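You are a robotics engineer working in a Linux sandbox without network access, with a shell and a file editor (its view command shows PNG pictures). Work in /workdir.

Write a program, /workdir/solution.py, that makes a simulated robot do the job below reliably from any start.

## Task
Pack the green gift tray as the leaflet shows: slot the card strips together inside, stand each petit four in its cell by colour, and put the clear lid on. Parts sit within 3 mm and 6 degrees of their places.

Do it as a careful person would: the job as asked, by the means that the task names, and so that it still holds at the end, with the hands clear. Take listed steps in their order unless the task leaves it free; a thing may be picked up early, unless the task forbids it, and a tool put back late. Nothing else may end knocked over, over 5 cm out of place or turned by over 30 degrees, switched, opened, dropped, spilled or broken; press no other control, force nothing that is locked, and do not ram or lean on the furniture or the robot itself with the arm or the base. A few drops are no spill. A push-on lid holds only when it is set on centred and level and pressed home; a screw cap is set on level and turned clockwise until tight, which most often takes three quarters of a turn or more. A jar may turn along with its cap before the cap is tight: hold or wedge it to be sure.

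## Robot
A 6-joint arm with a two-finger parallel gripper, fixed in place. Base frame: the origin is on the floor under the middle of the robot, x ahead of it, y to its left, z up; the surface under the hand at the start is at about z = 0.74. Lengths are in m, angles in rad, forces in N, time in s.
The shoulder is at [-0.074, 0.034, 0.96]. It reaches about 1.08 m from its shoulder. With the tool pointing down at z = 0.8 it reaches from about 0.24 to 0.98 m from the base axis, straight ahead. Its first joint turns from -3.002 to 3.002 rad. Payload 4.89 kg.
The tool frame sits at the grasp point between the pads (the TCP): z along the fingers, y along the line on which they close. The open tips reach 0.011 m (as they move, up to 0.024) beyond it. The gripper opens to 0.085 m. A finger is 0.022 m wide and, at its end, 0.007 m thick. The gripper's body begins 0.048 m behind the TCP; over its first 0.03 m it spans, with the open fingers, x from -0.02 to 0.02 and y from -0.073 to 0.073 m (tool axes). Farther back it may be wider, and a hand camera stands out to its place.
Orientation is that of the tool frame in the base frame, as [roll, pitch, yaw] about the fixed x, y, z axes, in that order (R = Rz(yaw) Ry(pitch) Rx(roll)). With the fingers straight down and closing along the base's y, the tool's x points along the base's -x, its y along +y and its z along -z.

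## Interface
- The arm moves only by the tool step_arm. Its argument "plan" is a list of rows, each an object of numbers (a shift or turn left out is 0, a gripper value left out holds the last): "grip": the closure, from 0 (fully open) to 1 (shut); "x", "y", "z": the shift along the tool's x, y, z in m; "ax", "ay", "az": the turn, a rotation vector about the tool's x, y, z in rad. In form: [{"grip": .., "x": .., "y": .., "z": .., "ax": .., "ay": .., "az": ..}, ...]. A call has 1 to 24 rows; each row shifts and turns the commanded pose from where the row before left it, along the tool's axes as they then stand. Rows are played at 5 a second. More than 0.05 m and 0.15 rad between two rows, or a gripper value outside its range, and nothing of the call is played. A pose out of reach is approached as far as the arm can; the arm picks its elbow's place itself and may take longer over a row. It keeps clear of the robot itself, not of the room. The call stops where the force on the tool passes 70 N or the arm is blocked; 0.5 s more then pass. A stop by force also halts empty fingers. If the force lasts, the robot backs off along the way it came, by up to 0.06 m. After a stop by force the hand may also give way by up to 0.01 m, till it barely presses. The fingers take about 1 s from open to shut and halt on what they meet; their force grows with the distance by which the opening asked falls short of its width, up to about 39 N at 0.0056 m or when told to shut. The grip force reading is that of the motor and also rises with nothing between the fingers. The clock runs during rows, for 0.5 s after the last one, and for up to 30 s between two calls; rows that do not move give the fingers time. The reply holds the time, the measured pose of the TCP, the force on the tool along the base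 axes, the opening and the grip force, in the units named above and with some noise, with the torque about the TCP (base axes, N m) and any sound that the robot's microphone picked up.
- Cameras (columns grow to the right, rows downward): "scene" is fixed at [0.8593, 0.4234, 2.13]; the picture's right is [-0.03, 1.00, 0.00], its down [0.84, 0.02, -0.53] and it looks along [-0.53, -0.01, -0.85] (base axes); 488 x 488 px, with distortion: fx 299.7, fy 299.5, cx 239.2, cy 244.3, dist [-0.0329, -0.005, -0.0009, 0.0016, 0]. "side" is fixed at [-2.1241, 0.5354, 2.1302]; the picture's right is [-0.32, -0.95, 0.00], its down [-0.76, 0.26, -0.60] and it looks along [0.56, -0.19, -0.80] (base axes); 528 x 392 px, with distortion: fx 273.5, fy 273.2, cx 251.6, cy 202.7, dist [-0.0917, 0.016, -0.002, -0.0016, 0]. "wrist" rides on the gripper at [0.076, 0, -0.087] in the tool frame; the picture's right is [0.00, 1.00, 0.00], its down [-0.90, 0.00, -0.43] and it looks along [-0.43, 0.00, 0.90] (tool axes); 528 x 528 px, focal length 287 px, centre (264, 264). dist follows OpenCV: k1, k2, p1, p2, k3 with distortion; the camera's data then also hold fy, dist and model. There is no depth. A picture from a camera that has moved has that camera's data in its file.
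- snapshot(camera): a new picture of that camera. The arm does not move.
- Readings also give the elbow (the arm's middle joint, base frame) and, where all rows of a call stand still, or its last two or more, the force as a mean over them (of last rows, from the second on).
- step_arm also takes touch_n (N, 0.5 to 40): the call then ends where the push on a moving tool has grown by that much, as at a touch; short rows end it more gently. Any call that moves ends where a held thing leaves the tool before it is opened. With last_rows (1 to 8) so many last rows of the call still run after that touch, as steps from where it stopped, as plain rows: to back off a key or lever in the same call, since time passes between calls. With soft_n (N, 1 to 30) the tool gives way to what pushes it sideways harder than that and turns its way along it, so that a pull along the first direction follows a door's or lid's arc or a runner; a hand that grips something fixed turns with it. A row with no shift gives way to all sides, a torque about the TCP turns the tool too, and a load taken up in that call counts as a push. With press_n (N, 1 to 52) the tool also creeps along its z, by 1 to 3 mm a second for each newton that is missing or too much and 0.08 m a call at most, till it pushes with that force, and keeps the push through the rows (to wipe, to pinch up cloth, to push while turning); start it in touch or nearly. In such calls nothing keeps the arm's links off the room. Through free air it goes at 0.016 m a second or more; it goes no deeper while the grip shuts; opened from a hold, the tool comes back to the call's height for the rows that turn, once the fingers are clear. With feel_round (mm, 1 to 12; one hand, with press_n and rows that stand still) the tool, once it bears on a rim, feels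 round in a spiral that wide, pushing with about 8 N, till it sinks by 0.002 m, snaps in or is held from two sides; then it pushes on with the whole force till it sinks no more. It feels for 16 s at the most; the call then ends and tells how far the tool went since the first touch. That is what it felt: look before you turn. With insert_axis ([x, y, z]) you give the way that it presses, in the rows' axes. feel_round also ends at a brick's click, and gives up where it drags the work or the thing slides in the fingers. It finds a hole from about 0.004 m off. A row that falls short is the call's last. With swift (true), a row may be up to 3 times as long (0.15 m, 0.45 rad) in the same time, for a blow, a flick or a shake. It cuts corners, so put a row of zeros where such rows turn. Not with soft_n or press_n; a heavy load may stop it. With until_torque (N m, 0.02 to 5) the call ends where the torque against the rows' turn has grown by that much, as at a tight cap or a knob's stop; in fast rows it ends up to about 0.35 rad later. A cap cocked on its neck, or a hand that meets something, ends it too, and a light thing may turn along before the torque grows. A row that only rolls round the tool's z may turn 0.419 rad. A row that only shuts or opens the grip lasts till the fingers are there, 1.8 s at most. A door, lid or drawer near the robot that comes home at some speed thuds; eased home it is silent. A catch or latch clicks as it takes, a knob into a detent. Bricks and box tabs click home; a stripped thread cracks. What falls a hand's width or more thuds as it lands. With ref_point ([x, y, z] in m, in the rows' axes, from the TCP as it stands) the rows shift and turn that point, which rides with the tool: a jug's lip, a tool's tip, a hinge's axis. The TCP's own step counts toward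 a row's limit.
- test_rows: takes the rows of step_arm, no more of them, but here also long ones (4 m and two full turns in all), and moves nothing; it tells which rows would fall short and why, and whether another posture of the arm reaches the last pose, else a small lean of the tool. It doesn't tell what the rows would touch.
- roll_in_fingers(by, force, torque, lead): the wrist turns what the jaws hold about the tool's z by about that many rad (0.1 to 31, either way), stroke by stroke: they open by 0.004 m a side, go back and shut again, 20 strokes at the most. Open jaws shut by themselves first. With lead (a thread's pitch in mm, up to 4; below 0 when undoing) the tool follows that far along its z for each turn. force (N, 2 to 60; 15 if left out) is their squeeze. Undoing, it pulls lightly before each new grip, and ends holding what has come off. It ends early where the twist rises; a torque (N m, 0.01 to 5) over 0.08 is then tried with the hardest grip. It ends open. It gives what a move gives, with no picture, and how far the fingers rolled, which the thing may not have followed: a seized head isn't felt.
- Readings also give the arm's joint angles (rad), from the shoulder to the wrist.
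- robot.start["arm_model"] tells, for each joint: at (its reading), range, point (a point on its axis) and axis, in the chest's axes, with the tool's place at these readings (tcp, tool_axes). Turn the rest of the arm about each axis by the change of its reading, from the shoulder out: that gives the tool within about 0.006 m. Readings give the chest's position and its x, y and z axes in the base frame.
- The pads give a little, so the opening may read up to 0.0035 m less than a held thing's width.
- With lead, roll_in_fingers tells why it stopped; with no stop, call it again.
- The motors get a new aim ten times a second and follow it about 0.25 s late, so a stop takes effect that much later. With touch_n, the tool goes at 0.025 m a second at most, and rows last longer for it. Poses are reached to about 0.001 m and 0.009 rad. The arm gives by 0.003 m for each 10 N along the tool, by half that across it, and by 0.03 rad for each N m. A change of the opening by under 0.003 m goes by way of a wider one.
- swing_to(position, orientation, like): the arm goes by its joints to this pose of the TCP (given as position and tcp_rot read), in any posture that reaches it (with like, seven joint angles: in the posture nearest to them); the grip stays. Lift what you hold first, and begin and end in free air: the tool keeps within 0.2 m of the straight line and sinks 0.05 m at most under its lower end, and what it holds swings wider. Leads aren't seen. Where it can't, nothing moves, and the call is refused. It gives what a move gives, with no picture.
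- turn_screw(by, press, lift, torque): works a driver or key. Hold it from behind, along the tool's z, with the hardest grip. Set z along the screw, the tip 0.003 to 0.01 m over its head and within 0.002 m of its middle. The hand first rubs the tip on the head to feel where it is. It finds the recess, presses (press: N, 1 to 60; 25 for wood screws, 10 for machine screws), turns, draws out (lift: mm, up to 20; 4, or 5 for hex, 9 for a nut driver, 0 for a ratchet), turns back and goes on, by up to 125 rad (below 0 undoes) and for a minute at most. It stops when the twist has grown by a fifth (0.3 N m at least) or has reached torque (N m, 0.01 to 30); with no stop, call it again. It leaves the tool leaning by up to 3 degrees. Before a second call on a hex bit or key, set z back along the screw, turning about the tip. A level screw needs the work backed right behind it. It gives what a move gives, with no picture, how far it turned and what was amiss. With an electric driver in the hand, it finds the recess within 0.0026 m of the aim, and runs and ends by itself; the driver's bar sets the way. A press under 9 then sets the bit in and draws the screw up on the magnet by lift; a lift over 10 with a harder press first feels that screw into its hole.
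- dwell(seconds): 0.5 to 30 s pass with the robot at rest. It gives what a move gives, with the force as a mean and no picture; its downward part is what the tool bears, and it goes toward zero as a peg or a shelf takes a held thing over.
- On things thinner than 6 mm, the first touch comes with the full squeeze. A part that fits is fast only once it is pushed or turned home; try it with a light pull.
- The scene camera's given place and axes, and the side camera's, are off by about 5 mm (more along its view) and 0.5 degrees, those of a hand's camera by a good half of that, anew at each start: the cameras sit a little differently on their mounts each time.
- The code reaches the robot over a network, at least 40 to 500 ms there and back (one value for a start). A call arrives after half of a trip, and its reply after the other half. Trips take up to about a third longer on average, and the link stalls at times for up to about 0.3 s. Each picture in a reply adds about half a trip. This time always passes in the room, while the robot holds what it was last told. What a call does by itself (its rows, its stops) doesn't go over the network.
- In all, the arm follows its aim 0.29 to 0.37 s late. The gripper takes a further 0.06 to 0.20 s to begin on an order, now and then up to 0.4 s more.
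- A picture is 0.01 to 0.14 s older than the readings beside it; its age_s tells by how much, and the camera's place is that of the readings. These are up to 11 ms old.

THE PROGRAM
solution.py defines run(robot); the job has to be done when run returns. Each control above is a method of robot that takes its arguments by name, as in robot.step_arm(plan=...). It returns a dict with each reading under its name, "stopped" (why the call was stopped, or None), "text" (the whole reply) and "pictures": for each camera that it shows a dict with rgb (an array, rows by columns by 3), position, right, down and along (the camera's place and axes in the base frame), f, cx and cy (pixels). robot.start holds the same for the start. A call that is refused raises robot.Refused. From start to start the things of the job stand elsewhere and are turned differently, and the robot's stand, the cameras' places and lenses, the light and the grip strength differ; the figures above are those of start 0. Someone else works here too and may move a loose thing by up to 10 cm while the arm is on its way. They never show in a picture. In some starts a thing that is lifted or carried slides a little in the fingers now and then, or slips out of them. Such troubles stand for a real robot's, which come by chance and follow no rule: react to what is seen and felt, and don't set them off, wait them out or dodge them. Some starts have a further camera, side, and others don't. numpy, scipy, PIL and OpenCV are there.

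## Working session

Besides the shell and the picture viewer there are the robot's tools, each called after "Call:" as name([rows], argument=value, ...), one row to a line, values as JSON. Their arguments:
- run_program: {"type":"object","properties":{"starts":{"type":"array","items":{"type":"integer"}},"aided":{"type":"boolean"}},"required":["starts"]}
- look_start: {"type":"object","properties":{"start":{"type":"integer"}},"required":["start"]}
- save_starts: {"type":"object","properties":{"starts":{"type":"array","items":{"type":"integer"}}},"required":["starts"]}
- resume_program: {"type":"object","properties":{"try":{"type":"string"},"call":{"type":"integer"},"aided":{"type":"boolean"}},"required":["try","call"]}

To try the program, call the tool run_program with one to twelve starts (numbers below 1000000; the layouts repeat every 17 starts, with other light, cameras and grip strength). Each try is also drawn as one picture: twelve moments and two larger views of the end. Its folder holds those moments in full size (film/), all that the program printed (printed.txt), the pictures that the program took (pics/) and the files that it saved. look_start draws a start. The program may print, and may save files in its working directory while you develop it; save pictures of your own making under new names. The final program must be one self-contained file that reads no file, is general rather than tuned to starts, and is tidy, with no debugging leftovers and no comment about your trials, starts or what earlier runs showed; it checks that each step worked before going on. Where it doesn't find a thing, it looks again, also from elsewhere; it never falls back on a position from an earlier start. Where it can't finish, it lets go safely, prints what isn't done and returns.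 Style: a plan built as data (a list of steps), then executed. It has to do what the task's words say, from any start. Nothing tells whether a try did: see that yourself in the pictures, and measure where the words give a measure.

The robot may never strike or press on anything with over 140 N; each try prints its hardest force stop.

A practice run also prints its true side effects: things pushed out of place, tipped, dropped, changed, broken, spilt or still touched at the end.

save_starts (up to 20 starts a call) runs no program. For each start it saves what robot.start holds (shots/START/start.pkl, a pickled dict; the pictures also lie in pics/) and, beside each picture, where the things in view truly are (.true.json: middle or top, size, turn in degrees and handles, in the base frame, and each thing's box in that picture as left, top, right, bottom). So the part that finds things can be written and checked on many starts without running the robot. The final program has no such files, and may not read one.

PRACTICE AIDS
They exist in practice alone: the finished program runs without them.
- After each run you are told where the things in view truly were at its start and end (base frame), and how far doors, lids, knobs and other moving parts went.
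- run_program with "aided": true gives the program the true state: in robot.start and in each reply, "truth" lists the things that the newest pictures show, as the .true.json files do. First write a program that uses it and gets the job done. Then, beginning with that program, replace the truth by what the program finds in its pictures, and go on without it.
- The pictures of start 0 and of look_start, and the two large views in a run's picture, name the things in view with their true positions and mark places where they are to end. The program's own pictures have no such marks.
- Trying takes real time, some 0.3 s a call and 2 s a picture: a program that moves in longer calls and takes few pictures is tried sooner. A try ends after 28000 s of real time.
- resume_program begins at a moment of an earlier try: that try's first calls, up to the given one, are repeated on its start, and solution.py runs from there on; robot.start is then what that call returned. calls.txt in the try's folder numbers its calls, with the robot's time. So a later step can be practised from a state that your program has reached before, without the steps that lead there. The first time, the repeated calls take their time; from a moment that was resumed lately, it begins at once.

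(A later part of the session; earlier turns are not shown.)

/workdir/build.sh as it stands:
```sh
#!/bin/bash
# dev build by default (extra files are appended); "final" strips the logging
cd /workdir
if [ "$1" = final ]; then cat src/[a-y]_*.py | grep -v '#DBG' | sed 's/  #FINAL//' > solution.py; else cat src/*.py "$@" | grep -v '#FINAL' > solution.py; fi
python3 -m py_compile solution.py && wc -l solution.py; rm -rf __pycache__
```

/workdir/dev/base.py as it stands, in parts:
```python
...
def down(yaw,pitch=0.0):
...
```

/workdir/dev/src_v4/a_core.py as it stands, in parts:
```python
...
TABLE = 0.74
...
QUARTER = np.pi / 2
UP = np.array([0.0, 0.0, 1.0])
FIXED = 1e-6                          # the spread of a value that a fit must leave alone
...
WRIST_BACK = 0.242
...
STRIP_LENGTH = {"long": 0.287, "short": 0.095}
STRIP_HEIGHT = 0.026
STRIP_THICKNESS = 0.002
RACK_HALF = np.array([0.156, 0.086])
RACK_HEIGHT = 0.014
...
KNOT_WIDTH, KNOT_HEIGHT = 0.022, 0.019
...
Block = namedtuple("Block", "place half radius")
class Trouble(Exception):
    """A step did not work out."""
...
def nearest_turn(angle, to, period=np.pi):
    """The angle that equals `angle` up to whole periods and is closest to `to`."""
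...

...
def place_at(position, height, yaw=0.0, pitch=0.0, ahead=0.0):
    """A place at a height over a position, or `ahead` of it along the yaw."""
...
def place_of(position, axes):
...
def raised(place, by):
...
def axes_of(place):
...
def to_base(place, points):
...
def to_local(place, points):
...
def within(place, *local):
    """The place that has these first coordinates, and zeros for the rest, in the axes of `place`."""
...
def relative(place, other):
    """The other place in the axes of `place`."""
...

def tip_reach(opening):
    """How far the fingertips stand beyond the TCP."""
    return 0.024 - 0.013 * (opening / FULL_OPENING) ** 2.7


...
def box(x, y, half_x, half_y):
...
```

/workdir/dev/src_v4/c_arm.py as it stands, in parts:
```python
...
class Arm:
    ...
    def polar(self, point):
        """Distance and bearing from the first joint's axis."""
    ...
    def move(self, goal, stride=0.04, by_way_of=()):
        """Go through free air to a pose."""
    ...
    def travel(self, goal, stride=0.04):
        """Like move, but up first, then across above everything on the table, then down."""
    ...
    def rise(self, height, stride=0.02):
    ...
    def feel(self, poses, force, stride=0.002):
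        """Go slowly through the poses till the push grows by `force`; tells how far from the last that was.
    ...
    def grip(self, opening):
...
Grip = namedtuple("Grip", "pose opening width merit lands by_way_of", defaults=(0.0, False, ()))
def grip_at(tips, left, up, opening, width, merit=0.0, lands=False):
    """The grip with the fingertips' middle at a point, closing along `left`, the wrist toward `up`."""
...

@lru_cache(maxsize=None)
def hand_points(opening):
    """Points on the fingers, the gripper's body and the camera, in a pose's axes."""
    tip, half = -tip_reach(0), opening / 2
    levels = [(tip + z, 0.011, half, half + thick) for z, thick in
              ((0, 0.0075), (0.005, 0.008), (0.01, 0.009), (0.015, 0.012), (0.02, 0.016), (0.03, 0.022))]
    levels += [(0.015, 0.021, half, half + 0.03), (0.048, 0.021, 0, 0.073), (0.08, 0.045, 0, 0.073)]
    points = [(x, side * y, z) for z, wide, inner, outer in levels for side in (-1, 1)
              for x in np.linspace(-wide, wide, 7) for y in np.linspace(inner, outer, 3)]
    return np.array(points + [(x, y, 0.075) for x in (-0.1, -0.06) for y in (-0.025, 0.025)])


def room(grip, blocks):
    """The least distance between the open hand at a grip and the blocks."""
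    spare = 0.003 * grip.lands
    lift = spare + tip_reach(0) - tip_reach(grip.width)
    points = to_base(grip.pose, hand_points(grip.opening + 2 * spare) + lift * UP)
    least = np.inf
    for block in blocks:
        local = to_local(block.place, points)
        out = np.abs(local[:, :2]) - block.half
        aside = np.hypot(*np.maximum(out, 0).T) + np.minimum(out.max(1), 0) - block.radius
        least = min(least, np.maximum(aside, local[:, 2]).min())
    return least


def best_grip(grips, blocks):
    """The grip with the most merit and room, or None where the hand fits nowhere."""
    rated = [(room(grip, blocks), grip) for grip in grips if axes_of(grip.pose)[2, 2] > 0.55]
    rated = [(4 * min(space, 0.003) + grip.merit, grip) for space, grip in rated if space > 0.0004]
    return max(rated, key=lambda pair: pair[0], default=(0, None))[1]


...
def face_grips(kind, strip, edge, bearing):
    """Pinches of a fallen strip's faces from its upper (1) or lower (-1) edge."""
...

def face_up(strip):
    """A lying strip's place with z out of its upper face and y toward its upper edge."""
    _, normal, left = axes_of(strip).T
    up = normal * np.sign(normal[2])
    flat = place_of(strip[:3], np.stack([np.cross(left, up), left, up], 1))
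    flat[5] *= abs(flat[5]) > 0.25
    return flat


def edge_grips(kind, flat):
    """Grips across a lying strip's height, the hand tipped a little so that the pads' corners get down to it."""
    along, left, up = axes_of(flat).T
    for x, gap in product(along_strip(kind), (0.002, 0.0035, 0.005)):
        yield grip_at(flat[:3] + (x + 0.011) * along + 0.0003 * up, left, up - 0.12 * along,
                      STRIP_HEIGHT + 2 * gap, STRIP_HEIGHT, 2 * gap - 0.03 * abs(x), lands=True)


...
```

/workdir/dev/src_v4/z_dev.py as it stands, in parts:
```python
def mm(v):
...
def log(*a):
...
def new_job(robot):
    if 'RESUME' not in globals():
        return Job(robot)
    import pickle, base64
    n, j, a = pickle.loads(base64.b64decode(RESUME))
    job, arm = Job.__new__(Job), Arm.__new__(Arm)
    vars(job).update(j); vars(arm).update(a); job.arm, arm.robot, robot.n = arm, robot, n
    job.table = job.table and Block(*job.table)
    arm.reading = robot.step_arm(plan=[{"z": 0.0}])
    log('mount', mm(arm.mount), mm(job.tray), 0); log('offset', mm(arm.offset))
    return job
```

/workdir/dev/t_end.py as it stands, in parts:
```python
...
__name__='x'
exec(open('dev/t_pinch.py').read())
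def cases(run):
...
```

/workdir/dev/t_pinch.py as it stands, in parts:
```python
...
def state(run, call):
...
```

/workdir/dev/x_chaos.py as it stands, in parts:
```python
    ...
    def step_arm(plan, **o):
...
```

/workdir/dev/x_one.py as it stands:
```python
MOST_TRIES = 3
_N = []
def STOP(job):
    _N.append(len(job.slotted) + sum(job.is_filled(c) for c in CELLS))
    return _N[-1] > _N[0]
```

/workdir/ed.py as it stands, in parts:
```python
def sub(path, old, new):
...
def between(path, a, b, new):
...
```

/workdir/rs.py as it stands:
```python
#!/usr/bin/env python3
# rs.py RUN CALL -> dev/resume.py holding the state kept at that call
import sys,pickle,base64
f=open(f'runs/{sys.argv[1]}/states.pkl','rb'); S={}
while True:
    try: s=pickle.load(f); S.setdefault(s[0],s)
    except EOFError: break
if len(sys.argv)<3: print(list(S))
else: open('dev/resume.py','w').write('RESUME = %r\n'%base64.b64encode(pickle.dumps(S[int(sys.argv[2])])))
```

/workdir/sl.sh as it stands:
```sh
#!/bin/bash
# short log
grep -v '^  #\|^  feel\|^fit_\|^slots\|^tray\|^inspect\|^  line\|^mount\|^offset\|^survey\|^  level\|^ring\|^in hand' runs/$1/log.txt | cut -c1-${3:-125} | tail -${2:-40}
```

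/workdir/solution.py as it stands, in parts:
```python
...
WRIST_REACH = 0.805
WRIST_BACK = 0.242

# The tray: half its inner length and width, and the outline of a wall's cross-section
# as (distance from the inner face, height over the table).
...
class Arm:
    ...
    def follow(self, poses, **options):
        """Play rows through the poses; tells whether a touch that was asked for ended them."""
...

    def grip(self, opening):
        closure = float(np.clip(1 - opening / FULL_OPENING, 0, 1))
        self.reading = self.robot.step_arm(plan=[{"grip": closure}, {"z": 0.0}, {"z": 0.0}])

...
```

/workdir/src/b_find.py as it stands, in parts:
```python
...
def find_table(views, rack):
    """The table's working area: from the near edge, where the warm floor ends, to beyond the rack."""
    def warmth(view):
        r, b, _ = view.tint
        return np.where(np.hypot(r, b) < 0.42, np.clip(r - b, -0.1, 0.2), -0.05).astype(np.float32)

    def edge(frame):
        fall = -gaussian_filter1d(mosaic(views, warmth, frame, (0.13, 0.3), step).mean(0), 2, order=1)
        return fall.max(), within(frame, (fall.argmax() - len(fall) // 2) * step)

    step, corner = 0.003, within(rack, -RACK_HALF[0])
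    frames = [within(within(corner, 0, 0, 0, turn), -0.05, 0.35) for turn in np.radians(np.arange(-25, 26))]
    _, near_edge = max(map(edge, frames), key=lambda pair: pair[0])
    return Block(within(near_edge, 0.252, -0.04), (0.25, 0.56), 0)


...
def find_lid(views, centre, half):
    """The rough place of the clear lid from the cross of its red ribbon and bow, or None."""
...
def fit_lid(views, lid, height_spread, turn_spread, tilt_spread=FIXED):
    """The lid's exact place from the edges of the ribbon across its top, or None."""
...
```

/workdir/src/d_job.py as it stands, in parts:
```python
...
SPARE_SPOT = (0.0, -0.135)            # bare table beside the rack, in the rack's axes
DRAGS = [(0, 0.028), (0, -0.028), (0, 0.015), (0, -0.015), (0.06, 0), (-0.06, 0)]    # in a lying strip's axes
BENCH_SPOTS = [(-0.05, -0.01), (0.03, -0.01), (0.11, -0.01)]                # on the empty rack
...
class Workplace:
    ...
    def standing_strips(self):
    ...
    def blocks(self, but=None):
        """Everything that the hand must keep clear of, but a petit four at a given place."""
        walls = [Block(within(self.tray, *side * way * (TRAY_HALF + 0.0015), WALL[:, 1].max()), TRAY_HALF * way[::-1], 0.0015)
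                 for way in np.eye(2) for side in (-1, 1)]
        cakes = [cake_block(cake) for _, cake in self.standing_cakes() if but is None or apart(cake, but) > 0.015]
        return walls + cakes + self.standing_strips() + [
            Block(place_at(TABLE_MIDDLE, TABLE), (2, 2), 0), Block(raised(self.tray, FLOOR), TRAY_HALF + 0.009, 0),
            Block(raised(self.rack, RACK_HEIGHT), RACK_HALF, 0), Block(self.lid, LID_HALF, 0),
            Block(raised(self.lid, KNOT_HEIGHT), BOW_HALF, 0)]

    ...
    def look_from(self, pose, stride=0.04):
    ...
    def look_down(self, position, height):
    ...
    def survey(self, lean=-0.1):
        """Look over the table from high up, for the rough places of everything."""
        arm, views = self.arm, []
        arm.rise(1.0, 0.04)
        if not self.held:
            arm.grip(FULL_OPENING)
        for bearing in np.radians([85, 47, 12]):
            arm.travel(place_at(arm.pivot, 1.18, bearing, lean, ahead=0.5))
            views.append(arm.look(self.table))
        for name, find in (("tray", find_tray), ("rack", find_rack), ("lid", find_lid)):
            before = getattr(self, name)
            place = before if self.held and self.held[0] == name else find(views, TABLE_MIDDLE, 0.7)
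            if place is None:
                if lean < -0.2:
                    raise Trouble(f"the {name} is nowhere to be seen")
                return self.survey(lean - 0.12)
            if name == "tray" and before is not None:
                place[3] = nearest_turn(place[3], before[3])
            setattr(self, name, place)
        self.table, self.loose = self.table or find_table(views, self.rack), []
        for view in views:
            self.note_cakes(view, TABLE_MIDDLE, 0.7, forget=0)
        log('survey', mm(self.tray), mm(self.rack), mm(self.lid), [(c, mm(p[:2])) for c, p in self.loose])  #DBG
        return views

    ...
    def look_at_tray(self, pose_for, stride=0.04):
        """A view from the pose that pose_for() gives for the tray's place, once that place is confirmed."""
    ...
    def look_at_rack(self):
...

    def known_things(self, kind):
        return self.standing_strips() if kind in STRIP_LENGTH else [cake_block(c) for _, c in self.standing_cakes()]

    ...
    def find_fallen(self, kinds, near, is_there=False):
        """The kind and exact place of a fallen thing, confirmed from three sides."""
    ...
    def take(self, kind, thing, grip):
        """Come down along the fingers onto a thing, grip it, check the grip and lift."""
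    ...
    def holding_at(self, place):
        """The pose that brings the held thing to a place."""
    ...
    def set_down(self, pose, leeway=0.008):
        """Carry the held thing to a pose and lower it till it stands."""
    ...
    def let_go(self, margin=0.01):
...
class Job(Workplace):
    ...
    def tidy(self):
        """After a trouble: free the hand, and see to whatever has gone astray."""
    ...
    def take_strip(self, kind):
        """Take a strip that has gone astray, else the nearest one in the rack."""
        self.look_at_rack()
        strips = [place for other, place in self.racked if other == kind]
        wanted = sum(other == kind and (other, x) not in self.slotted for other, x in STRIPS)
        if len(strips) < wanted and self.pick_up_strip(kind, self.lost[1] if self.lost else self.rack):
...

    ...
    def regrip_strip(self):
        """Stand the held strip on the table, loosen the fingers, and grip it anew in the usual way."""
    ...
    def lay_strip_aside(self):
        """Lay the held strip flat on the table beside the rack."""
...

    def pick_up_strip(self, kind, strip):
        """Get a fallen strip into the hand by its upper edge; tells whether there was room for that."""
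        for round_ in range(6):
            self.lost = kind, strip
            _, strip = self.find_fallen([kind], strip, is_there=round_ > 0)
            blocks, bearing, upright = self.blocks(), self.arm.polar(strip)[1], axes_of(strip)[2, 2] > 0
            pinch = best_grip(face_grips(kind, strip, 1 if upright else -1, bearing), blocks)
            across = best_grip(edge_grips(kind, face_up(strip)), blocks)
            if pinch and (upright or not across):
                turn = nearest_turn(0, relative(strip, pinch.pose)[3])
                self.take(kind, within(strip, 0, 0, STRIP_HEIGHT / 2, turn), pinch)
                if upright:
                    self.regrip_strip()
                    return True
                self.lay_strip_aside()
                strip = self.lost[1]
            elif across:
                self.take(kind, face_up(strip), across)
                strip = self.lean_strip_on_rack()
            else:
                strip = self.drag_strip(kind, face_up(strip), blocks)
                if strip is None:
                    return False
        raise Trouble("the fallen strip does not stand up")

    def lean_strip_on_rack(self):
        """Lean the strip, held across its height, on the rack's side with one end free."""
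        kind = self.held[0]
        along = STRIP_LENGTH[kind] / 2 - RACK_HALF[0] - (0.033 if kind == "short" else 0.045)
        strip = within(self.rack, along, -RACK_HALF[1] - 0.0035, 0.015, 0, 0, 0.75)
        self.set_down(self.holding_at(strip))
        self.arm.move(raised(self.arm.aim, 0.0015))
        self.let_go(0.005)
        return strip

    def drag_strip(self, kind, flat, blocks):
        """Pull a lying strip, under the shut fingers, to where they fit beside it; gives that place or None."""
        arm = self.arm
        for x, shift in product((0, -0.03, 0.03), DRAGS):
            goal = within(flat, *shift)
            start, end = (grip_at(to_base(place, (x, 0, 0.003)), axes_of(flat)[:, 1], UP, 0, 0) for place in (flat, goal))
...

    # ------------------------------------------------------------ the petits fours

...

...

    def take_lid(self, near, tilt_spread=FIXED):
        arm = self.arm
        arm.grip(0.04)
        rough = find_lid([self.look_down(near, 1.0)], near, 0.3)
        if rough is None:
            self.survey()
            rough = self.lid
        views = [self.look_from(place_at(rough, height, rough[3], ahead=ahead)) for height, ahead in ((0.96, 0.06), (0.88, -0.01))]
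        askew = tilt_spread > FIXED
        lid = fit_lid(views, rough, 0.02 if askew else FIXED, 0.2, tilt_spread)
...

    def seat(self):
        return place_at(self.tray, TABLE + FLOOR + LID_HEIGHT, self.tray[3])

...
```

```bash
cd /workdir && python3 - <<'E'
from ed import *
sub('b','return Block(within(near_edge, 0.252, -0.04), (0.25, 0.56), 0)','return Block(within(near_edge, 0.252, -0.025), (0.25, 0.545), 0)')
between('c','@lru_cache(maxsize=None)\ndef hand_points','def best_grip(','''@lru_cache(maxsize=None)
def hand_points(opening):
    """Points on the fingers, the gripper's body, the camera and the wrist, in a pose's axes."""
    tip, half = -tip_reach(0), opening / 2
    levels = [(tip + z, 0.011, half, half + thick) for z, thick in
              ((0, 0.0075), (0.005, 0.008), (0.01, 0.009), (0.015, 0.012), (0.02, 0.016), (0.03, 0.022))]
    levels += [(0.015, 0.021, half, half + 0.03), (0.048, 0.021, 0, 0.073), (0.08, 0.045, 0, 0.073),
               (WRIST_BACK, 0.05, 0, 0.06)]
    points = [(x, side * y, z) for z, wide, inner, outer in levels for side in (-1, 1)
              for x in np.linspace(-wide, wide, 7) for y in np.linspace(inner, outer, 3)]
    return np.array(points + [(x, y, 0.075) for x in (-0.1, -0.06) for y in (-0.025, 0.025)])


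def clearance(points, blocks):
    """The least distance between the points and the blocks."""
    least = np.inf
    for block in blocks:
        local = to_local(block.place, points)
        out = np.abs(local[:, :2]) - block.half
        aside = np.hypot(*np.maximum(out, 0).T) + np.minimum(out.max(1), 0) - block.radius
        least = min(least, np.maximum(aside, local[:, 2]).min())
    return least


def room(grip, blocks):
    """The least distance between the open hand at a grip and the blocks."""
    spare = 0.003 * grip.lands
    lift = spare + tip_reach(0) - tip_reach(grip.width)
    return clearance(to_base(grip.pose, hand_points(grip.opening + 2 * spare) + lift * UP), blocks)


''')
between('c','def face_up(','def edge_grips(','''def face_up(strip, blocks):
    """A lying strip's place with z out of its upper face and y toward its upper edge.

    One that is nearly level and close over a block is taken to lie on that.
    """
    _, normal, left = axes_of(strip).T
    up = normal * np.sign(normal[2])
    flat = place_of(strip[:3], np.stack([np.cross(left, up), left, up], 1))
    under = [block.place[2] for block in blocks if block.place[2] < flat[2] + 0.002
             and box(*to_local(block.place, flat[:3])[:2], *block.half)]
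    if up[2] > 0.96 and flat[2] - max(under) < 0.006:
        return place_at(flat, max(under) + STRIP_THICKNESS / 2, flat[3])
    return flat


def lies_free(kind, flat, blocks):
    """Whether a lying strip rests on no block's edge."""
    outline = list(product(np.linspace(-0.5, 0.5, 21) * STRIP_LENGTH[kind], (-0.012, 0.012), (0.001,)))
    return clearance(to_base(flat, outline), blocks) > 0


''')
sub('d','''DRAGS = [(0, 0.028), (0, -0.028), (0, 0.015), (0, -0.015), (0.06, 0), (-0.06, 0)]    # in a lying strip's axes''',
'''DRAGS = sorted(product((0, -0.035, 0.035, -0.07, 0.07), (0, -0.01, 0.01, -0.02, 0.02, -0.032, 0.032)),
               key=np.linalg.norm)[1:]            # along and across a lying strip''')
sub('d','''        return walls + cakes + self.standing_strips() + [
''','''        room_wall = Block(within(self.table.place, 0, -self.table.half[1] - 1.03, 2), (2, 1), 0)
        return walls + cakes + self.standing_strips() + [
            room_wall,
''')
sub('d','np.radians([85, 47, 12])','np.radians([85, 50, 18])')
sub('d','''    def known_things(self, kind):''','''    def look_at_lid(self, near, tilt_spread=FIXED):
        """The lid's exact place, or None."""
        rough = find_lid([self.look_down(near, 1.0)], near, 0.3)
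        if rough is None:
            self.survey()
            rough = self.lid
        views = [self.look_from(place_at(rough, height, rough[3], ahead=ahead))
                 for height, ahead in ((0.96, 0.06), (0.88, -0.01))]
        lid = fit_lid(views, rough, 0.02 if tilt_spread > FIXED else FIXED, 0.2, tilt_spread)
        log('lid', mm(rough), mm(lid))  #DBG
        if tilt_spread == FIXED:
            self.lid = rough if lid is None else lid
        return lid

    def look_at_obstacles(self):
        """Bring the places of the lid and the tray up to date, before reaching in between them."""
        self.arm.grip(0.04)
        self.look_at_lid(self.lid)
        self.look_at_tray(lambda: place_at(self.tray, 0.93, self.tray[3] + QUARTER))

    def known_things(self, kind):''')
between('d','    def take_lid(','    def seat(','''    def take_lid(self, near, tilt_spread=FIXED):
        self.arm.grip(0.04)
        lid = self.look_at_lid(near, tilt_spread)
        if lid is None:
            raise Trouble("the lid is not clearly seen")
        self.take("lid", lid, Grip(within(lid, 0, 0, tip_reach(KNOT_WIDTH) + 0.0026), 0.038, KNOT_WIDTH))
        self.arm.rise(0.88)

''')
between('d','    def pick_up_strip(','    # ------------------------------------------------------------ the petits','''    def pick_up_strip(self, kind, strip):
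        """Get a fallen strip into the hand by its upper edge; tells whether there was room for that."""
        self.look_at_obstacles()
        dragged = False
        for round_ in range(7):
            self.lost = kind, strip
            _, strip = self.find_fallen([kind], strip, is_there=round_ > 0)
            blocks, bearing, upright = self.blocks(), self.arm.polar(strip)[1], axes_of(strip)[2, 2] > 0
            flat = face_up(strip, blocks)
            pinch = best_grip(face_grips(kind, strip, 1 if upright else -1, bearing), blocks)
            across = best_grip(edge_grips(kind, flat), blocks)
            cramped = not across or not (dragged or lies_free(kind, flat, blocks))
            goal = self.drag_strip(kind, flat, blocks) if cramped and not pinch else None
            dragged = goal is not None
            if dragged:
                strip = goal
            elif pinch and (upright or not across):
                turn = nearest_turn(0, relative(strip, pinch.pose)[3])
                self.take(kind, within(strip, 0, 0, STRIP_HEIGHT / 2, turn), pinch)
                if upright:
                    self.regrip_strip()
                    return True
                self.lay_strip_aside()
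                strip = self.lost[1]
            elif across:
                self.take(kind, flat, across)
                strip = self.lean_strip_on_rack()
            else:
                return False
        raise Trouble("the fallen strip does not stand up")

    def lean_strip_on_rack(self):
        """Let the strip, held across its height, tip over the rack's side so that it leans there with one end free."""
        kind = self.held[0]
        along = STRIP_LENGTH[kind] / 2 - RACK_HALF[0] - (0.033 if kind == "short" else 0.045)
        strip = within(self.rack, along, -RACK_HALF[1] - 0.004, RACK_HEIGHT, 0, 0, 0.35)
        self.set_down(self.holding_at(strip))
        self.arm.move(raised(self.arm.aim, 0.001))
        self.let_go(0.005)
        return strip

    def drag_strip(self, kind, flat, blocks):
        """Pull a lying strip, under the shut fingers, to where they fit beside it; gives that place or None."""
        arm = self.arm
        for shift in DRAGS:
            goal = within(flat, *shift)
            if (box(*to_local(self.table.place, goal[:3])[:2], *np.subtract(self.table.half, 0.02))
                    and lies_free(kind, goal, blocks) and best_grip(edge_grips(kind, goal), blocks)):
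                for x in (0, -0.03, 0.03):
                    way = [grip_at(to_base(place, (x, 0, 0.004)), axes_of(flat)[:, 1], UP, 0, 0)
                           for place in np.linspace(flat, place_at(goal, flat[2], *flat[3:5]), 5)]
                    if min(room(grip, blocks) for grip in way) > 0.001:
                        arm.grip(0)
                        arm.travel(raised(way[0].pose, 0.02))
                        arm.feel([raised(way[0].pose, -0.008)], 2)
                        arm.move(raised(arm.aim, -0.0007))
                        arm.move(arm.aim + np.r_[(goal - flat)[:3], 0, 0, 0], 0.003)
                        arm.move(raised(arm.aim, 0.02))
                        return goal
        return None

''')
sub('d','''        self.look_at_rack()
        for round_ in range(6):
            colour, middle''','''        self.look_at_obstacles()
        self.look_at_rack()
        for round_ in range(6):
            colour, middle''')
E
grep -n "drag_strip" -A3 src/d_job.py | head; ./rs.py 028_start8; ./rs.py 028_start12; ./rs.py 028_start7; ./rs.py 028_start11; ./sl.sh 028_start7 12; ./sl.sh 028_start11 12
```

```text
434:            goal = self.drag_strip(kind, flat, blocks) if cramped and not pinch else None
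435-            dragged = goal is not None
436-            if dragged:
437-                strip = goal
--
463:    def drag_strip(self, kind, flat, blocks):
464-        """Pull a lying strip, under the shut fingers, to where they fit beside it; gives that place or None."""
465-        arm = self.arm
466-        for shift in DRAGS:
[0, 23, 34, 55, 56, 94, 105, 106, 144, 159, 160, 198, 209, 246, 261, 262, 299, 310, 332, 333, 352, 353]
[0, 23, 34, 35, 55, 66, 67, 89, 90, 122, 123]
[0, 23, 34, 72, 83, 84, 104, 115, 154, 165, 166, 203, 208, 232, 237]
[0, 23, 37, 78, 92, 131, 142, 143, 181, 184, 185]
fit 3 short [748.8, 44.0, 740.0] [41.0, -1.0, -85.0] up [-0.66, 0.75, 0.09] 0.1933460888295194
fit 3 short [748.3, 43.6, 740.2] [42.0, -0.0, -88.0] up [-0.66, 0.75, 0.04] 0.21175580376757308
take short [781.3, 72.8, 764.2, 724.5, -127.2, 0.0] 0.036 left 2.7
TROUBLE stopped in row 15: the arm was blocked; the commanded pose is now the measured one
==== tidy
set_down -8.2
==== slot in the short strip at 0 mm
rack [654.0, 147.9, 748.7] ss
fit 3 short [747.7, 43.0, 740.2] [42.0, 0.0, -86.0] up [-0.66, 0.75, 0.06] 0.19656633714740665
fit 3 short [748.0, 43.0, 740.1] [41.0, -0.0, -89.0] up [-0.66, 0.75, 0.02] 0.21201343964835498
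take short [754.1, 48.4, 763.7, 723.4, -121.2, 0.0] 0.036 left 3.3
TROUBLE stopped in row 16: the arm was blocked; the commanded pose is now the measured one
take short [474.9, 288.6, 780.6, -2153.9, -132.3, 0.0] 0.036 left 0.4
TROUBLE stopped in row 9: the arm was blocked (forearm on something outside); the commanded pose is now the measured one
==== tidy
set_down -4.4
TROUBLE the held thing has slipped out
==== tidy
==== slot in the short strip at -48 mm
rack [534.5, 338.6, 981.8] sss
fit 3 short [656.8, 252.7, 741.1] [-120.0, 0.0, 90.0] up [-0.86, 0.51, 0.01] 0.21178445412806357
fit 3 short [656.8, 253.1, 740.6] [-121.0, -1.0, 90.0] up [-0.86, 0.51, -0.0] 0.2167977240753286
take short [642.8, 229.5, 764.5, 1034.7, -107.6, 0.0] 0.036 left 2.8
TROUBLE stopped in row 11: the arm was blocked (forearm on something outside); the commanded pose is now the measured one
```

```bash
cd /workdir && python3 - <<'E'
from ed import *
between('d','    def drag_strip(','    # ------------------------------------------------------------ the petits','''    def drag_strip(self, kind, flat, blocks):
        """Pull a lying strip, under the shut fingers, to where they fit beside it; gives that place or None."""
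        arm, level = self.arm, place_at(flat, flat[2], flat[3])
        goals = (within(level, *shift) for shift in DRAGS)
        goals = (goal for goal in goals if covers(self.table, goal, -0.02) and lies_free(kind, goal, blocks)
                 and best_grip(edge_grips(kind, goal), blocks))
        for goal, x in ((goal, x) for goal in goals for x in (0, -0.03, 0.03)):
            press = grip_at(to_base(flat, (x, 0, 0.004)), axes_of(level)[:, 1], UP, 0, 0)
            shift = np.r_[(goal - level)[:3], 0, 0, 0]
            if all(room(press._replace(pose=press.pose + part * shift), blocks) > 0.001 for part in np.linspace(0, 1, 5)):
                arm.grip(0)
                arm.travel(raised(press.pose, 0.02))
                arm.feel([raised(press.pose, -0.008)], 2)
                arm.move(raised(arm.aim, -0.0007))
                arm.move(arm.aim + shift, 0.003)
                arm.move(raised(arm.aim, 0.02))
                return goal
        return None

''')
sub('c','''    under = [block.place[2] for block in blocks if block.place[2] < flat[2] + 0.002
             and box(*to_local(block.place, flat[:3])[:2], *block.half)]
    if up[2] > 0.96 and flat[2] - max(under) < 0.006:
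        return place_at(flat, max(under) + STRIP_THICKNESS / 2, flat[3])
    return flat
''','''    under = max((block.place[2] for block in blocks if covers(block, flat) and block.place[2] < flat[2] + 0.002),
                default=TABLE)
    lies_on = up[2] > 0.96 and flat[2] - under < 0.006
    return place_at(flat, under + STRIP_THICKNESS / 2, flat[3]) if lies_on else flat
''')
sub('a','''def tip_reach(''','''def covers(block, place, margin=0.0):
    """Whether a place is within a block's outline."""
    return bool((np.abs(to_local(block.place, place[:3])[:2]) <= np.add(block.half, margin)).all())


def tip_reach(''')
E
./rs.py 028_start8 310; ./build.sh dev/resume.py dev/x_one.py
```

```text
1794 solution.py
```

Call:
resume_program(try="028_start8", call=310)

```text
start 8: the program ran to its end; ended at 904 s after 98 calls; force stops 0; side effects: none; picture: runs/029_start8/film.png
truly, at the start (base frame, m): green gift tray middle [0.488, 0.473, 0.752], turned -44.0 degrees; long card strip middle [0.677, 0.162, 0.759], turned 34.0 degrees; short card strip middle [0.55, 0.227, 0.759], turned 34.0 degrees; short card strip middle [0.572, 0.194, 0.759], turned 34.0 degrees; short card strip middle [0.594, 0.161, 0.759], turned 34.0 degrees; short card strip middle [0.666, 0.305, 0.759], turned 34.0 degrees; short card strip middle [0.688, 0.272, 0.759], turned 34.0 degrees; brown chocolate petit four middle [0.038, 0.607, 0.757], turned 174.0 degrees; pink raspberry petit four middle [0.092, 0.502, 0.757], turned -38.0 degrees; green pistachio petit four middle [0.177, 0.535, 0.761], turned 75.0 degrees; brown chocolate petit four middle [0.069, 0.727, 0.757], turned -40.0 degrees; pink raspberry petit four middle [0.122, 0.624, 0.761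], turned -79.0 degrees; green pistachio petit four middle [0.244, 0.569, 0.761], turned -45.0 degrees; green pistachio petit four middle [0.286, 0.612, 0.761], turned -45.0 degrees; pink raspberry petit four middle [0.244, 0.654, 0.761], turned -45.0 degrees; brown chocolate petit four middle [0.127, 0.802, 0.757], turned -160.0 degrees
truly, at the end (base frame, m): green gift tray middle [0.494, 0.476, 0.752], turned -45.0 degrees; long card strip middle [0.494, 0.476, 0.757], turned 135.0 degrees; short card strip middle [0.426, 0.543, 0.757], turned 46.0 degrees; short card strip middle [0.46, 0.509, 0.757], turned 45.0 degrees; short card strip middle [0.493, 0.476, 0.757], turned 45.0 degrees; short card strip middle [0.528, 0.442, 0.757], turned 45.0 degrees; short card strip middle [0.611, 0.367, 0.744], turned 45.0 degrees; brown chocolate petit four middle [0.038, 0.607, 0.757], turned 174.0 degrees; pink raspberry petit four middle [0.092, 0.502, 0.757], turned -38.0 degrees; green pistachio petit four middle [0.177, 0.535, 0.761], turned 75.0 degrees; brown chocolate petit four middle [0.069, 0.727, 0.757], turned -40.0 degrees; pink raspberry petit four middle [0.122, 0.624, 0.761], turned -79.0 degrees; green pistachio petit four middle [0.244, 0.569, 0.761], turned -45.0 degrees; green pistachio petit four middle [0.286, 0.612, 0.761], turned -45.0 degrees; pink raspberry petit four middle [0.244, 0.654, 0.761], turned -45.0 degrees; brown chocolate petit four middle [0.127, 0.802, 0.757], turned -160.0 degrees
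Not done: slot in the short strip at 96 mm; stand a brown petit four at (-24, 24) mm; stand a brown petit four
tries {'slot in the short strip at 96 mm': 3}
```

```bash
cd /workdir && ./sl.sh 029_start8 30 150; grep -n "^tray\|^lid" runs/029_start8/log.txt | head
```

```text
==== slot in the short strip at 96 mm
rack [641.7, 216.6, 590.5] 
lid [368.0, 341.0, 783.4, -785.4, 0.0, 0.0] [367.7, 338.9, 783.4, -792.0, 0.0, 0.0]
fit 3 short [610.5, 365.3, 745.5] [-136.0, 3.0, 72.0] up [-0.68, 0.67, 0.3] 0.1699092494591783
fit 3 short [610.9, 367.1, 745.0] [-135.0, 0.0, 75.0] up [-0.68, 0.68, 0.27] 0.16215001541430002
TROUBLE there is no room to grip the fallen strip
==== tidy
set_down -2.6
==== slot in the short strip at 96 mm
rack [641.5, 216.3, 590.6] 
lid [367.7, 338.9, 783.4, -785.4, 0.0, 0.0] [367.7, 338.8, 783.4, -790.9, 0.0, -0.0]
fit 3 short [472.1, 32.9, 749.7] [-165.0, 16.0, -40.0] up [-0.04, -0.68, 0.74] 0.0
fit 1 short [604.6, 358.9, 761.3] [44.0, -3.0, -83.0] up [-0.69, 0.71, 0.12] 0.15852256957330516
fit 3 short [611.2, 367.2, 744.3] [-135.0, -0.0, 74.0] up [-0.68, 0.68, 0.27] 0.16670180893959077
TROUBLE there is no room to grip the fallen strip
==== tidy
==== slot in the short strip at 96 mm
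rack [641.4, 216.4, 591.0] 
lid [368.0, 341.0, 783.4, -785.4, 0.0, 0.0] [367.8, 338.8, 783.4, -791.0, -0.0, -0.0]
fit 3 short [492.8, 45.9, 761.8] [166.0, 26.0, 38.0] up [-0.18, 0.68, 0.71] 0.0
fit 1 short [611.2, 367.5, 741.7] [44.0, -4.0, -81.0] up [-0.7, 0.7, 0.16] 0.1666578071736508
fit 3 short [611.2, 366.9, 744.3] [45.0, -0.0, -75.0] up [-0.68, 0.68, 0.26] 0.16373417553443517
TROUBLE there is no room to grip the fallen strip
17:lid [368.0, 341.0, 783.4, -785.4, 0.0, 0.0] [367.7, 338.9, 783.4, -792.0, 0.0, 0.0]
21:tray [0.2, -0.1, 0.3]
62:lid [367.7, 338.9, 783.4, -785.4, 0.0, 0.0] [367.7, 338.8, 783.4, -790.9, 0.0, -0.0]
66:tray [-0.1, 0.2, -0.3]
118:lid [368.0, 341.0, 783.4, -785.4, 0.0, 0.0] [367.8, 338.8, 783.4, -791.0, -0.0, -0.0]
122:tray [-0.4, 1.5, 1.4]
```

```bash
cd /workdir && python3 - <<'E'
from ed import *
sub('d','''        for goal, x in ((goal, x) for goal in goals for x in (0, -0.03, 0.03)):
            press = grip_at(to_base(flat, (x, 0, 0.004)), axes_of(level)[:, 1], UP, 0, 0)''','''        for goal, x, y in ((goal, x, y) for goal in goals for x in (0, -0.03, 0.03) for y in (0, -0.006, 0.006)):
            press = grip_at(to_base(flat, (x, y, 0.005)), axes_of(level)[:, 1], UP, 0, 0)''')
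sub('d','arm.feel([raised(press.pose, -0.008)], 2)','arm.feel([raised(press.pose, -0.009)], 2)')
sub('c','up[2] > 0.96 and','up[2] > 0.94 and')
sub('z','''    job.table = job.table and Block(*job.table)
    arm.reading = robot.step_arm(plan=[{"z": 0.0}])
''','''    job.table = job.table and Block(*job.table)
    arm.reading = robot.step_arm(plan=[{"z": 0.0}])
    if job.held: job.tidy()
''')
E
cat > dev/t_d.py <<'E'
__name__='x'
exec(open('dev/t_pinch.py').read())
job=state('029_start8',330)
B=job.blocks()
strip=np.r_[0.6109,0.3671,0.745,np.radians([-135,0,75])]
flat=face_up(strip,B); print(mm(flat), mm(relative(job.tray,flat)), lies_free('short',flat,B))
level=place_at(flat,flat[2],flat[3])
for sh in DRAGS[:8]:
    g=within(level,*sh); print(sh, covers(job.table,g,-0.02), lies_free('short',g,B), best_grip(edge_grips('short',g),B) is not None)
for y in (0,-.006,.006):
    press = grip_at(to_base(flat, (0, y, 0.005)), axes_of(level)[:, 1], UP, 0, 0); print(y, mm(room(press,B)))
E
python3 dev/t_d.py
```

```text
[610.9, 367.1, 741.0, 785.4, 0.0, 0.0] [159.5, 6.0, 1.0, 1569.1, 0.0, 0.0] False
(0, -0.01) True True False
(0, 0.01) True False False
(0, -0.02) True True False
(0, 0.02) True False False
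(0, -0.032) True True True
(0, 0.032) True False False
(-0.035, 0) True False False
(0.035, 0) True False True
0 0.3
-0.006 2.5
0.006 -1.5
```

```bash
cd /workdir && ./build.sh dev/resume.py dev/x_one.py
```

```text
1795 solution.py
```

Call:
resume_program(try="028_start8", call=310)

```text
start 8: the program ran to its end; ended at 1945 s after 459 calls; force stops 0; side effects: none; picture: runs/030_start8/film.png
truly, at the start (base frame, m): green gift tray middle [0.488, 0.473, 0.752], turned -44.0 degrees; long card strip middle [0.677, 0.162, 0.759], turned 34.0 degrees; short card strip middle [0.55, 0.227, 0.759], turned 34.0 degrees; short card strip middle [0.572, 0.194, 0.759], turned 34.0 degrees; short card strip middle [0.594, 0.161, 0.759], turned 34.0 degrees; short card strip middle [0.666, 0.305, 0.759], turned 34.0 degrees; short card strip middle [0.688, 0.272, 0.759], turned 34.0 degrees; brown chocolate petit four middle [0.038, 0.607, 0.757], turned 174.0 degrees; pink raspberry petit four middle [0.092, 0.502, 0.757], turned -38.0 degrees; green pistachio petit four middle [0.177, 0.535, 0.761], turned 75.0 degrees; brown chocolate petit four middle [0.069, 0.727, 0.757], turned -40.0 degrees; pink raspberry petit four middle [0.122, 0.624, 0.761], turned -79.0 degrees; green pistachio petit four middle [0.244, 0.569, 0.761], turned -45.0 degrees; green pistachio petit four middle [0.286, 0.612, 0.761], turned -45.0 degrees; pink raspberry petit four middle [0.244, 0.654, 0.761], turned -45.0 degrees; brown chocolate petit four middle [0.127, 0.802, 0.757], turned -160.0 degrees
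truly, at the end (base frame, m): green gift tray middle [0.494, 0.476, 0.752], turned -45.0 degrees; long card strip middle [0.494, 0.476, 0.757], turned 135.0 degrees; short card strip middle [0.426, 0.543, 0.757], turned 46.0 degrees; short card strip middle [0.46, 0.509, 0.757], turned 45.0 degrees; short card strip middle [0.493, 0.476, 0.757], turned 45.0 degrees; short card strip middle [0.528, 0.443, 0.757], turned 45.0 degrees; short card strip middle [0.612, 0.367, 0.744], turned 45.0 degrees; brown chocolate petit four middle [0.038, 0.607, 0.757], turned 174.0 degrees; pink raspberry petit four middle [0.092, 0.502, 0.757], turned -38.0 degrees; green pistachio petit four middle [0.177, 0.535, 0.761], turned 75.0 degrees; brown chocolate petit four middle [0.069, 0.727, 0.757], turned -40.0 degrees; pink raspberry petit four middle [0.122, 0.624, 0.761], turned -79.0 degrees; green pistachio petit four middle [0.244, 0.569, 0.761], turned -45.0 degrees; green pistachio petit four middle [0.286, 0.612, 0.761], turned -45.0 degrees; pink raspberry petit four middle [0.244, 0.654, 0.761], turned -45.0 degrees; brown chocolate petit four middle [0.127, 0.802, 0.757], turned -160.0 degrees
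Not done: slot in the short strip at 96 mm; stand a brown petit four at (-24, 24) mm; stand a brown petit four
tries {'slot in the short strip at 96 mm': 3}
```

```bash
cd /workdir && ./sl.sh 030_start8 30 150
```

```text
fit 3 short [610.8, 367.3, 742.3] [-135.0, -2.0, 86.0] up [-0.71, 0.7, 0.07] 0.17630560991977315
fit 3 short [611.2, 366.9, 744.2] [-135.0, -1.0, 75.0] up [-0.68, 0.68, 0.26] 0.16649019556017836
fit 3 short [611.3, 367.3, 742.2] [45.0, 1.0, -87.0] up [-0.71, 0.7, 0.05] 0.1765556070332154
fit 3 short [611.0, 366.9, 745.5] [-135.0, -0.0, 73.0] up [-0.68, 0.68, 0.29] 0.16524116240675693
fit 3 short [611.1, 367.5, 742.5] [-135.0, 0.0, 84.0] up [-0.71, 0.7, 0.1] 0.17589310480468726
fit 3 short [611.3, 367.1, 744.6] [-135.0, 1.0, 73.0] up [-0.68, 0.67, 0.3] 0.16214131356369457
fit 3 short [611.4, 367.9, 742.6] [45.0, 0.0, -84.0] up [-0.7, 0.7, 0.1] 0.1742707363706978
fit 3 short [611.2, 367.0, 744.4] [45.0, -0.0, -76.0] up [-0.68, 0.69, 0.25] 0.16491101965608876
fit 3 short [611.2, 367.5, 741.6] [45.0, 1.0, -87.0] up [-0.71, 0.7, 0.05] 0.17734632854054722
fit 3 short [610.5, 367.2, 740.6] [-135.0, 0.0, 94.0] up [-0.71, 0.7, -0.07] 0.15931202767031719
TROUBLE the fallen strip does not stand up
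==== tidy
==== slot in the short strip at 96 mm
rack [641.7, 216.7, 591.0] 
lid [367.7, 338.8, 783.4, -837.8, 0.0, 0.0] [367.7, 338.6, 783.4, -791.3, 0.0, 0.0]
fit 3 short [610.7, 367.8, 741.9] [-135.0, 1.0, 86.0] up [-0.71, 0.7, 0.07] 0.17493215752423108
fit 3 short [611.1, 366.9, 744.7] [-135.0, 1.0, 76.0] up [-0.69, 0.68, 0.25] 0.16376047283842785
fit 3 short [611.2, 367.6, 741.1] [-135.0, 0.0, 88.0] up [-0.71, 0.71, 0.03] 0.17475327364228788
fit 3 short [611.0, 366.8, 744.6] [45.0, 1.0, -75.0] up [-0.68, 0.68, 0.26] 0.17084947373426765
fit 3 short [610.4, 366.6, 741.8] [-134.0, -1.0, 90.0] up [-0.71, 0.7, 0.0] 0.1772955849262672
fit 3 short [611.2, 367.3, 740.4] [-135.0, -0.0, 94.0] up [-0.7, 0.71, -0.08] 0.1590398644780285
fit 3 short [611.0, 367.0, 742.1] [45.0, 0.0, -88.0] up [-0.71, 0.71, 0.03] 0.17789474813831863
fit 3 short [611.2, 366.8, 744.8] [-134.0, 0.0, 73.0] up [-0.69, 0.67, 0.29] 0.16743195093474542
fit 3 short [611.4, 367.7, 741.7] [45.0, -0.0, -88.0] up [-0.71, 0.71, 0.04] 0.1768469183431464
fit 3 short [611.1, 367.0, 744.9] [-135.0, -0.0, 74.0] up [-0.68, 0.68, 0.28] 0.1683058888033059
fit 3 short [610.9, 367.5, 742.7] [45.0, 1.0, -86.0] up [-0.7, 0.71, 0.07] 0.17544442602205815
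fit 3 short [611.5, 367.1, 745.0] [45.0, -0.0, -74.0] up [-0.68, 0.67, 0.28] 0.16879689589716615
fit 3 short [611.0, 367.6, 743.5] [-135.0, -1.0, 82.0] up [-0.7, 0.7, 0.13] 0.17507120322425074
fit 3 short [611.6, 367.2, 744.2] [-135.0, 0.0, 75.0] up [-0.69, 0.68, 0.26] 0.1656829800139579
TROUBLE the fallen strip does not stand up
```

```bash
cd /workdir && grep -n "touch_n" -B2 -A6 runs/030_start8/log.txt | cut -c1-190 | head -24
```

```text
42-  #337 t737.9 n3  [609.8, 385.7, 848.4] [-3.14, -0.002, 1.628] F [1.2, -0.3, 0.3] T [0.05, 0.02, -0.03] w 0.0 25.8 mean force: [-0.02, 0.28, -0.23]
43-  #338 t743.1 n23  [614.7, 362.4, 787.5] [3.138, 0.0, -2.347] F [-0.4, 0.0, 0.0] T [0.01, 0.02, 0.0] w 0.0 25.9 mean force: [0.42, 0.46, -0.62]
44:  #339 t746.4 n15 {'touch_n': 2} [615.6, 361.6, 767.8] [3.136, 0.0, -2.347] F [0.9, 0.6, 0.8] T [-0.04, -0.01, 0.02] w 0.0 25.7 stopped in row 14: the force on the tool changed by as much
45-  #340 t747.7 n3  [615.6, 361.6, 767.7] [3.136, 0.0, -2.347] F [0.5, 0.5, 2.7] T [0.02, -0.01, 0.0] w 0.0 25.8 mean force: [-0.08, -0.11, 2.83]
46-  #341 t751.0 n13  [638.4, 338.7, 766.9] [3.138, 0.0, -2.347] F [-0.3, -0.6, -0.4] T [0.01, 0.01, 0.03] w 0.0 26.3 mean force: [0.05, 0.22, 0.06]
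47-  #342 t752.2 n3  [638.4, 340.3, 787.0] [3.138, 0.0, -2.347] F [1.8, -1.0, -0.1] T [0.0, 0.0, 0.01] w 0.0 26.0 mean force: [-0.28, 0.06, 0.16]
48-  #343 t754.7 n3  [638.4, 340.2, 787.0] [3.138, -0.002, -2.347] F [-0.6, -0.3, -0.3] T [0.02, -0.01, 0.0] w 0.0853 0.0 mean force: [-0.07, 0.0, -0.07]
49-  #344 t759.4 n20  [651.9, 333.5, 849.4] [3.141, 0.003, -0.504] F [-0.1, 0.5, 0.1] T [0.0, 0.01, 0.01] w 0.0853 0.1 mean force: [0.02, 0.01, -0.01]
50-  #345 pic
--
68-  #357 t794.8 n3  [610.0, 385.0, 850.3] [-3.14, 0.0, 1.625] F [-0.1, 0.3, -0.3] T [0.0, -0.01, -0.02] w 0.0 26.3 mean force: [0.1, 0.0, -0.09]
69-  #358 t800.1 n23  [614.4, 359.2, 790.9] [3.136, 0.0, -2.358] F [0.3, -0.1, -0.4] T [-0.02, 0.0, 0.02] w 0.0 26.3 mean force: [0.2, 0.09, -0.43]
70:  #359 t803.4 n15 {'touch_n': 2} [615.1, 361.2, 767.9] [3.136, -0.002, -2.358] F [0.0, -0.2, 0.9] T [0.0, 0.0, 0.0] w 0.0 26.0 stopped in row 14: the force on the tool changed by as much 
71-  #360 t804.7 n3  [615.2, 361.2, 767.9] [3.136, 0.0, -2.358] F [0.2, -0.5, 0.5] T [0.01, -0.01, 0.04] w 0.0 25.9 mean force: [0.08, -0.29, 0.51]
72-  #361 t807.9 n13  [637.7, 338.6, 767.4] [3.136, 0.0, -2.358] F [0.2, 0.3, 0.1] T [0.02, -0.01, -0.05] w 0.0 25.7 mean force: [0.09, 0.13, -0.02]
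73-  #362 t809.2 n3  [637.3, 337.4, 786.9] [3.136, 0.0, -2.358] F [0.0, 0.1, -0.3] T [0.02, 0.02, 0.01] w 0.0 26.3 mean force: [-0.06, -0.08, 0.18]
74-  #363 t811.7 n3  [637.3, 337.4, 786.9] [3.136, 0.0, -2.358] F [-0.1, 0.6, 0.4] T [0.0, 0.01, 0.01] w 0.0849 0.1 mean force: [0.07, 0.05, 0.11]
75-  #364 t816.4 n20  [652.2, 332.8, 849.9] [3.14, 0.002, -0.506] F [0.0, -0.1, 0.4] T [0.01, -0.01, 0.02] w 0.0849 0.0 mean force: [0.21, 0.15, -0.18]
76-  #365 pic
--
94-  #377 t851.9 n3  [609.1, 386.0, 850.5] [3.141, -0.002, 1.625] F [-0.1, 1.1, -0.8] T [0.01, -0.01, 0.06] w 0.0 28.0 mean force: [0.02, -0.18, 0.07]
95-  #378 t857.2 n23  [615.9, 359.2, 790.8] [3.14, 0.0, -2.359] F [-0.2, -0.5, 0.2] T [0.0, -0.01, -0.03] w 0.0 27.6 mean force: [0.21, -0.11, -0.44]
96:  #379 t860.6 n15 {'touch_n': 2} [616.1, 360.9, 767.7] [3.14, 0.0, -2.359] F [-0.1, -0.3, 0.3] T [-0.02, 0.02, -0.02] w 0.0 28.5 stopped in row 14: the force on the tool changed by as muc
97-  #380 t861.8 n3  [616.0, 361.1, 767.6] [3.14, 0.0, -2.359] F [0.3, -0.1, 2.5] T [0.01, -0.01, -0.01] w 0.0 28.2 mean force: [-0.04, -0.05, 1.5]
```

```bash
cd /workdir && python3 - <<'E'
from ed import *
sub('c','''    def grip(self, opening):''','''    def wipe(self, shift, force):
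        """Slide the fingertips by a shift while they push down."""
        self.follow(self.way(self.aim, self.aim + shift, 0.0015), press_n=force)
        self.aim = raised(self.pose, -GIVE * force)

    def grip(self, opening):''')
sub('a','''WRIST_BACK = 0.242
''','''WRIST_BACK = 0.242
GIVE = 0.0003                         # along the fingers, for each newton
''')
sub('d','''                arm.move(raised(arm.aim, -0.0007))
                arm.move(arm.aim + shift, 0.003)
''','''                arm.wipe(shift, 5)
''')
E
./build.sh dev/resume.py dev/x_one.py; sed -i 's/MOST_TRIES = 3/MOST_TRIES = 1/' solution.py
```

```text
1800 solution.py
```

Call:
resume_program(try="028_start8", call=310)

```text
start 8: the program ran to its end; ended at 1106 s after 147 calls; force stops 0; side effects: none; picture: runs/031_start8/film.png
truly, at the start (base frame, m): green gift tray middle [0.488, 0.473, 0.752], turned -44.0 degrees; long card strip middle [0.677, 0.162, 0.759], turned 34.0 degrees; short card strip middle [0.55, 0.227, 0.759], turned 34.0 degrees; short card strip middle [0.572, 0.194, 0.759], turned 34.0 degrees; short card strip middle [0.594, 0.161, 0.759], turned 34.0 degrees; short card strip middle [0.666, 0.305, 0.759], turned 34.0 degrees; short card strip middle [0.688, 0.272, 0.759], turned 34.0 degrees; brown chocolate petit four middle [0.038, 0.607, 0.757], turned 174.0 degrees; pink raspberry petit four middle [0.092, 0.502, 0.757], turned -38.0 degrees; green pistachio petit four middle [0.177, 0.535, 0.761], turned 75.0 degrees; brown chocolate petit four middle [0.069, 0.727, 0.757], turned -40.0 degrees; pink raspberry petit four middle [0.122, 0.624, 0.761], turned -79.0 degrees; green pistachio petit four middle [0.244,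 0.569, 0.761], turned -45.0 degrees; green pistachio petit four middle [0.286, 0.612, 0.761], turned -45.0 degrees; pink raspberry petit four middle [0.244, 0.654, 0.761], turned -45.0 degrees; brown chocolate petit four middle [0.127, 0.802, 0.757], turned -160.0 degrees
truly, at the end (base frame, m): green gift tray middle [0.494, 0.475, 0.752], turned -45.0 degrees; long card strip middle [0.494, 0.476, 0.757], turned 135.0 degrees; short card strip middle [0.426, 0.543, 0.757], turned 46.0 degrees; short card strip middle [0.46, 0.509, 0.757], turned 45.0 degrees; short card strip middle [0.493, 0.476, 0.757], turned 45.0 degrees; short card strip middle [0.528, 0.442, 0.757], turned 45.0 degrees; short card strip middle [0.613, 0.365, 0.743], turned 45.0 degrees; brown chocolate petit four middle [0.038, 0.607, 0.757], turned 174.0 degrees; pink raspberry petit four middle [0.092, 0.502, 0.757], turned -38.0 degrees; green pistachio petit four middle [0.177, 0.535, 0.761], turned 75.0 degrees; brown chocolate petit four middle [0.069, 0.727, 0.757], turned -40.0 degrees; pink raspberry petit four middle [0.122, 0.624, 0.761], turned -79.0 degrees; green pistachio petit four middle [0.244, 0.569, 0.761], turned -45.0 degrees; green pistachio petit four middle [0.286, 0.612, 0.761], turned -45.0 degrees; pink raspberry petit four middle [0.244, 0.654, 0.761], turned -45.0 degrees; brown chocolate petit four middle [0.127, 0.802, 0.757], turned -160.0 degrees
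Not done: slot in the short strip at 96 mm; stand a brown petit four at (-24, 24) mm; stand a brown petit four
tries {}
```

```bash
cd /workdir && ./sl.sh 031_start8 30 150;  grep -n "press_n" -B1 -A1 runs/031_start8/log.txt | cut -c1-290 | head -8
```

```text
==== slot in the short strip at 96 mm
rack [641.7, 216.5, 590.7] 
lid [368.0, 341.0, 783.4, -785.4, 0.0, 0.0] [367.7, 338.9, 783.4, -791.4, 0.0, -0.0]
fit 3 short [611.1, 367.3, 742.4] [-135.0, 0.0, 88.0] up [-0.71, 0.7, 0.04] 0.14595302994371898
fit 3 short [611.1, 367.2, 744.4] [-135.0, 0.0, 73.0] up [-0.68, 0.68, 0.29] 0.1629811956857771
fit 3 short [611.0, 367.4, 743.5] [45.0, 1.0, -83.0] up [-0.7, 0.71, 0.12] 0.1744594286250963
fit 3 short [611.1, 366.6, 744.4] [-135.0, -0.0, 75.0] up [-0.68, 0.69, 0.25] 0.16403805125034707
fit 3 short [611.5, 366.4, 745.8] [45.0, 2.0, -71.0] up [-0.65, 0.68, 0.33] 0.17210025987541067
fit 3 short [611.9, 367.0, 744.2] [-135.0, 0.0, 77.0] up [-0.68, 0.69, 0.23] 0.16518571329781462
fit 3 short [611.6, 367.3, 741.9] [-135.0, -0.0, 87.0] up [-0.7, 0.71, 0.05] 0.17902505636704238
fit 3 short [611.5, 366.8, 744.2] [-135.0, -1.0, 78.0] up [-0.69, 0.7, 0.21] 0.16810351083540176
fit 3 short [612.2, 366.1, 744.9] [45.0, 1.0, -72.0] up [-0.67, 0.67, 0.32] 0.18090280221400953
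fit 3 short [611.8, 366.3, 743.4] [-135.0, -1.0, 83.0] up [-0.7, 0.7, 0.12] 0.17174404696000048
fit 3 short [612.4, 366.4, 743.2] [45.0, 1.0, -83.0] up [-0.7, 0.71, 0.12] 0.18675525720008898
fit 3 short [612.0, 366.0, 742.0] [45.0, -0.0, -86.0] up [-0.71, 0.7, 0.06] 0.17998979133109058
fit 3 short [612.9, 365.6, 743.3] [-135.0, -0.0, 80.0] up [-0.69, 0.7, 0.17] 0.1911561861584503
fit 3 short [612.9, 366.0, 742.0] [-135.0, -1.0, 84.0] up [-0.7, 0.7, 0.1] 0.18122635555872058
TROUBLE the fallen strip does not stand up
44-  #339 t747.5 n15 {'touch_n': 2} [614.9, 362.2, 768.0] [3.14, 0.002, -2.354] F [0.7, 0.6, 0.6] T [-0.04, -0.01, 0.03] w 0.0 25.8 stopped in row 13: the force on the tool changed by as much as was asked; the commanded pose now lies on the row's line, as far along as the tool got
45:  #340 t752.6 n22 {'press_n': 5} [638.2, 339.9, 763.9] [3.138, 0.002, -2.356] F [-2.2, 1.6, 5.5] T [0.02, 0.05, -0.02] w 0.0 25.9 
46-  #341 t753.9 n3  [638.1, 339.4, 782.3] [3.14, 0.002, -2.354] F [0.6, 0.7, 0.7] T [0.0, 0.07, -0.04] w 0.0 25.9 mean force: [-0.02, -0.11, 0.17]
--
69-  #358 t806.4 n15 {'touch_n': 2} [615.5, 361.5, 768.0] [3.14, 0.0, -2.36] F [0.8, -0.7, 1.0] T [-0.01, 0.01, -0.01] w 0.0 25.9 stopped in row 14: the force on the tool changed by as much as was asked; the commanded pose now lies on the row's line, as far along as the tool got
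70:  #359 t811.5 n22 {'press_n': 5} [637.7, 338.7, 763.9] [3.138, 0.002, -2.36] F [-2.5, 1.4, 4.5] T [0.03, 0.09, -0.03] w 0.0 25.9 
71-  #360 t812.8 n3  [637.3, 337.3, 783.1] [3.14, 0.002, -2.36] F [-0.1, 0.7, -0.2] T [0.0, 0.01, 0.02] w 0.0 25.9 mean force: [0.15, 0.0, 0.33]
--
```

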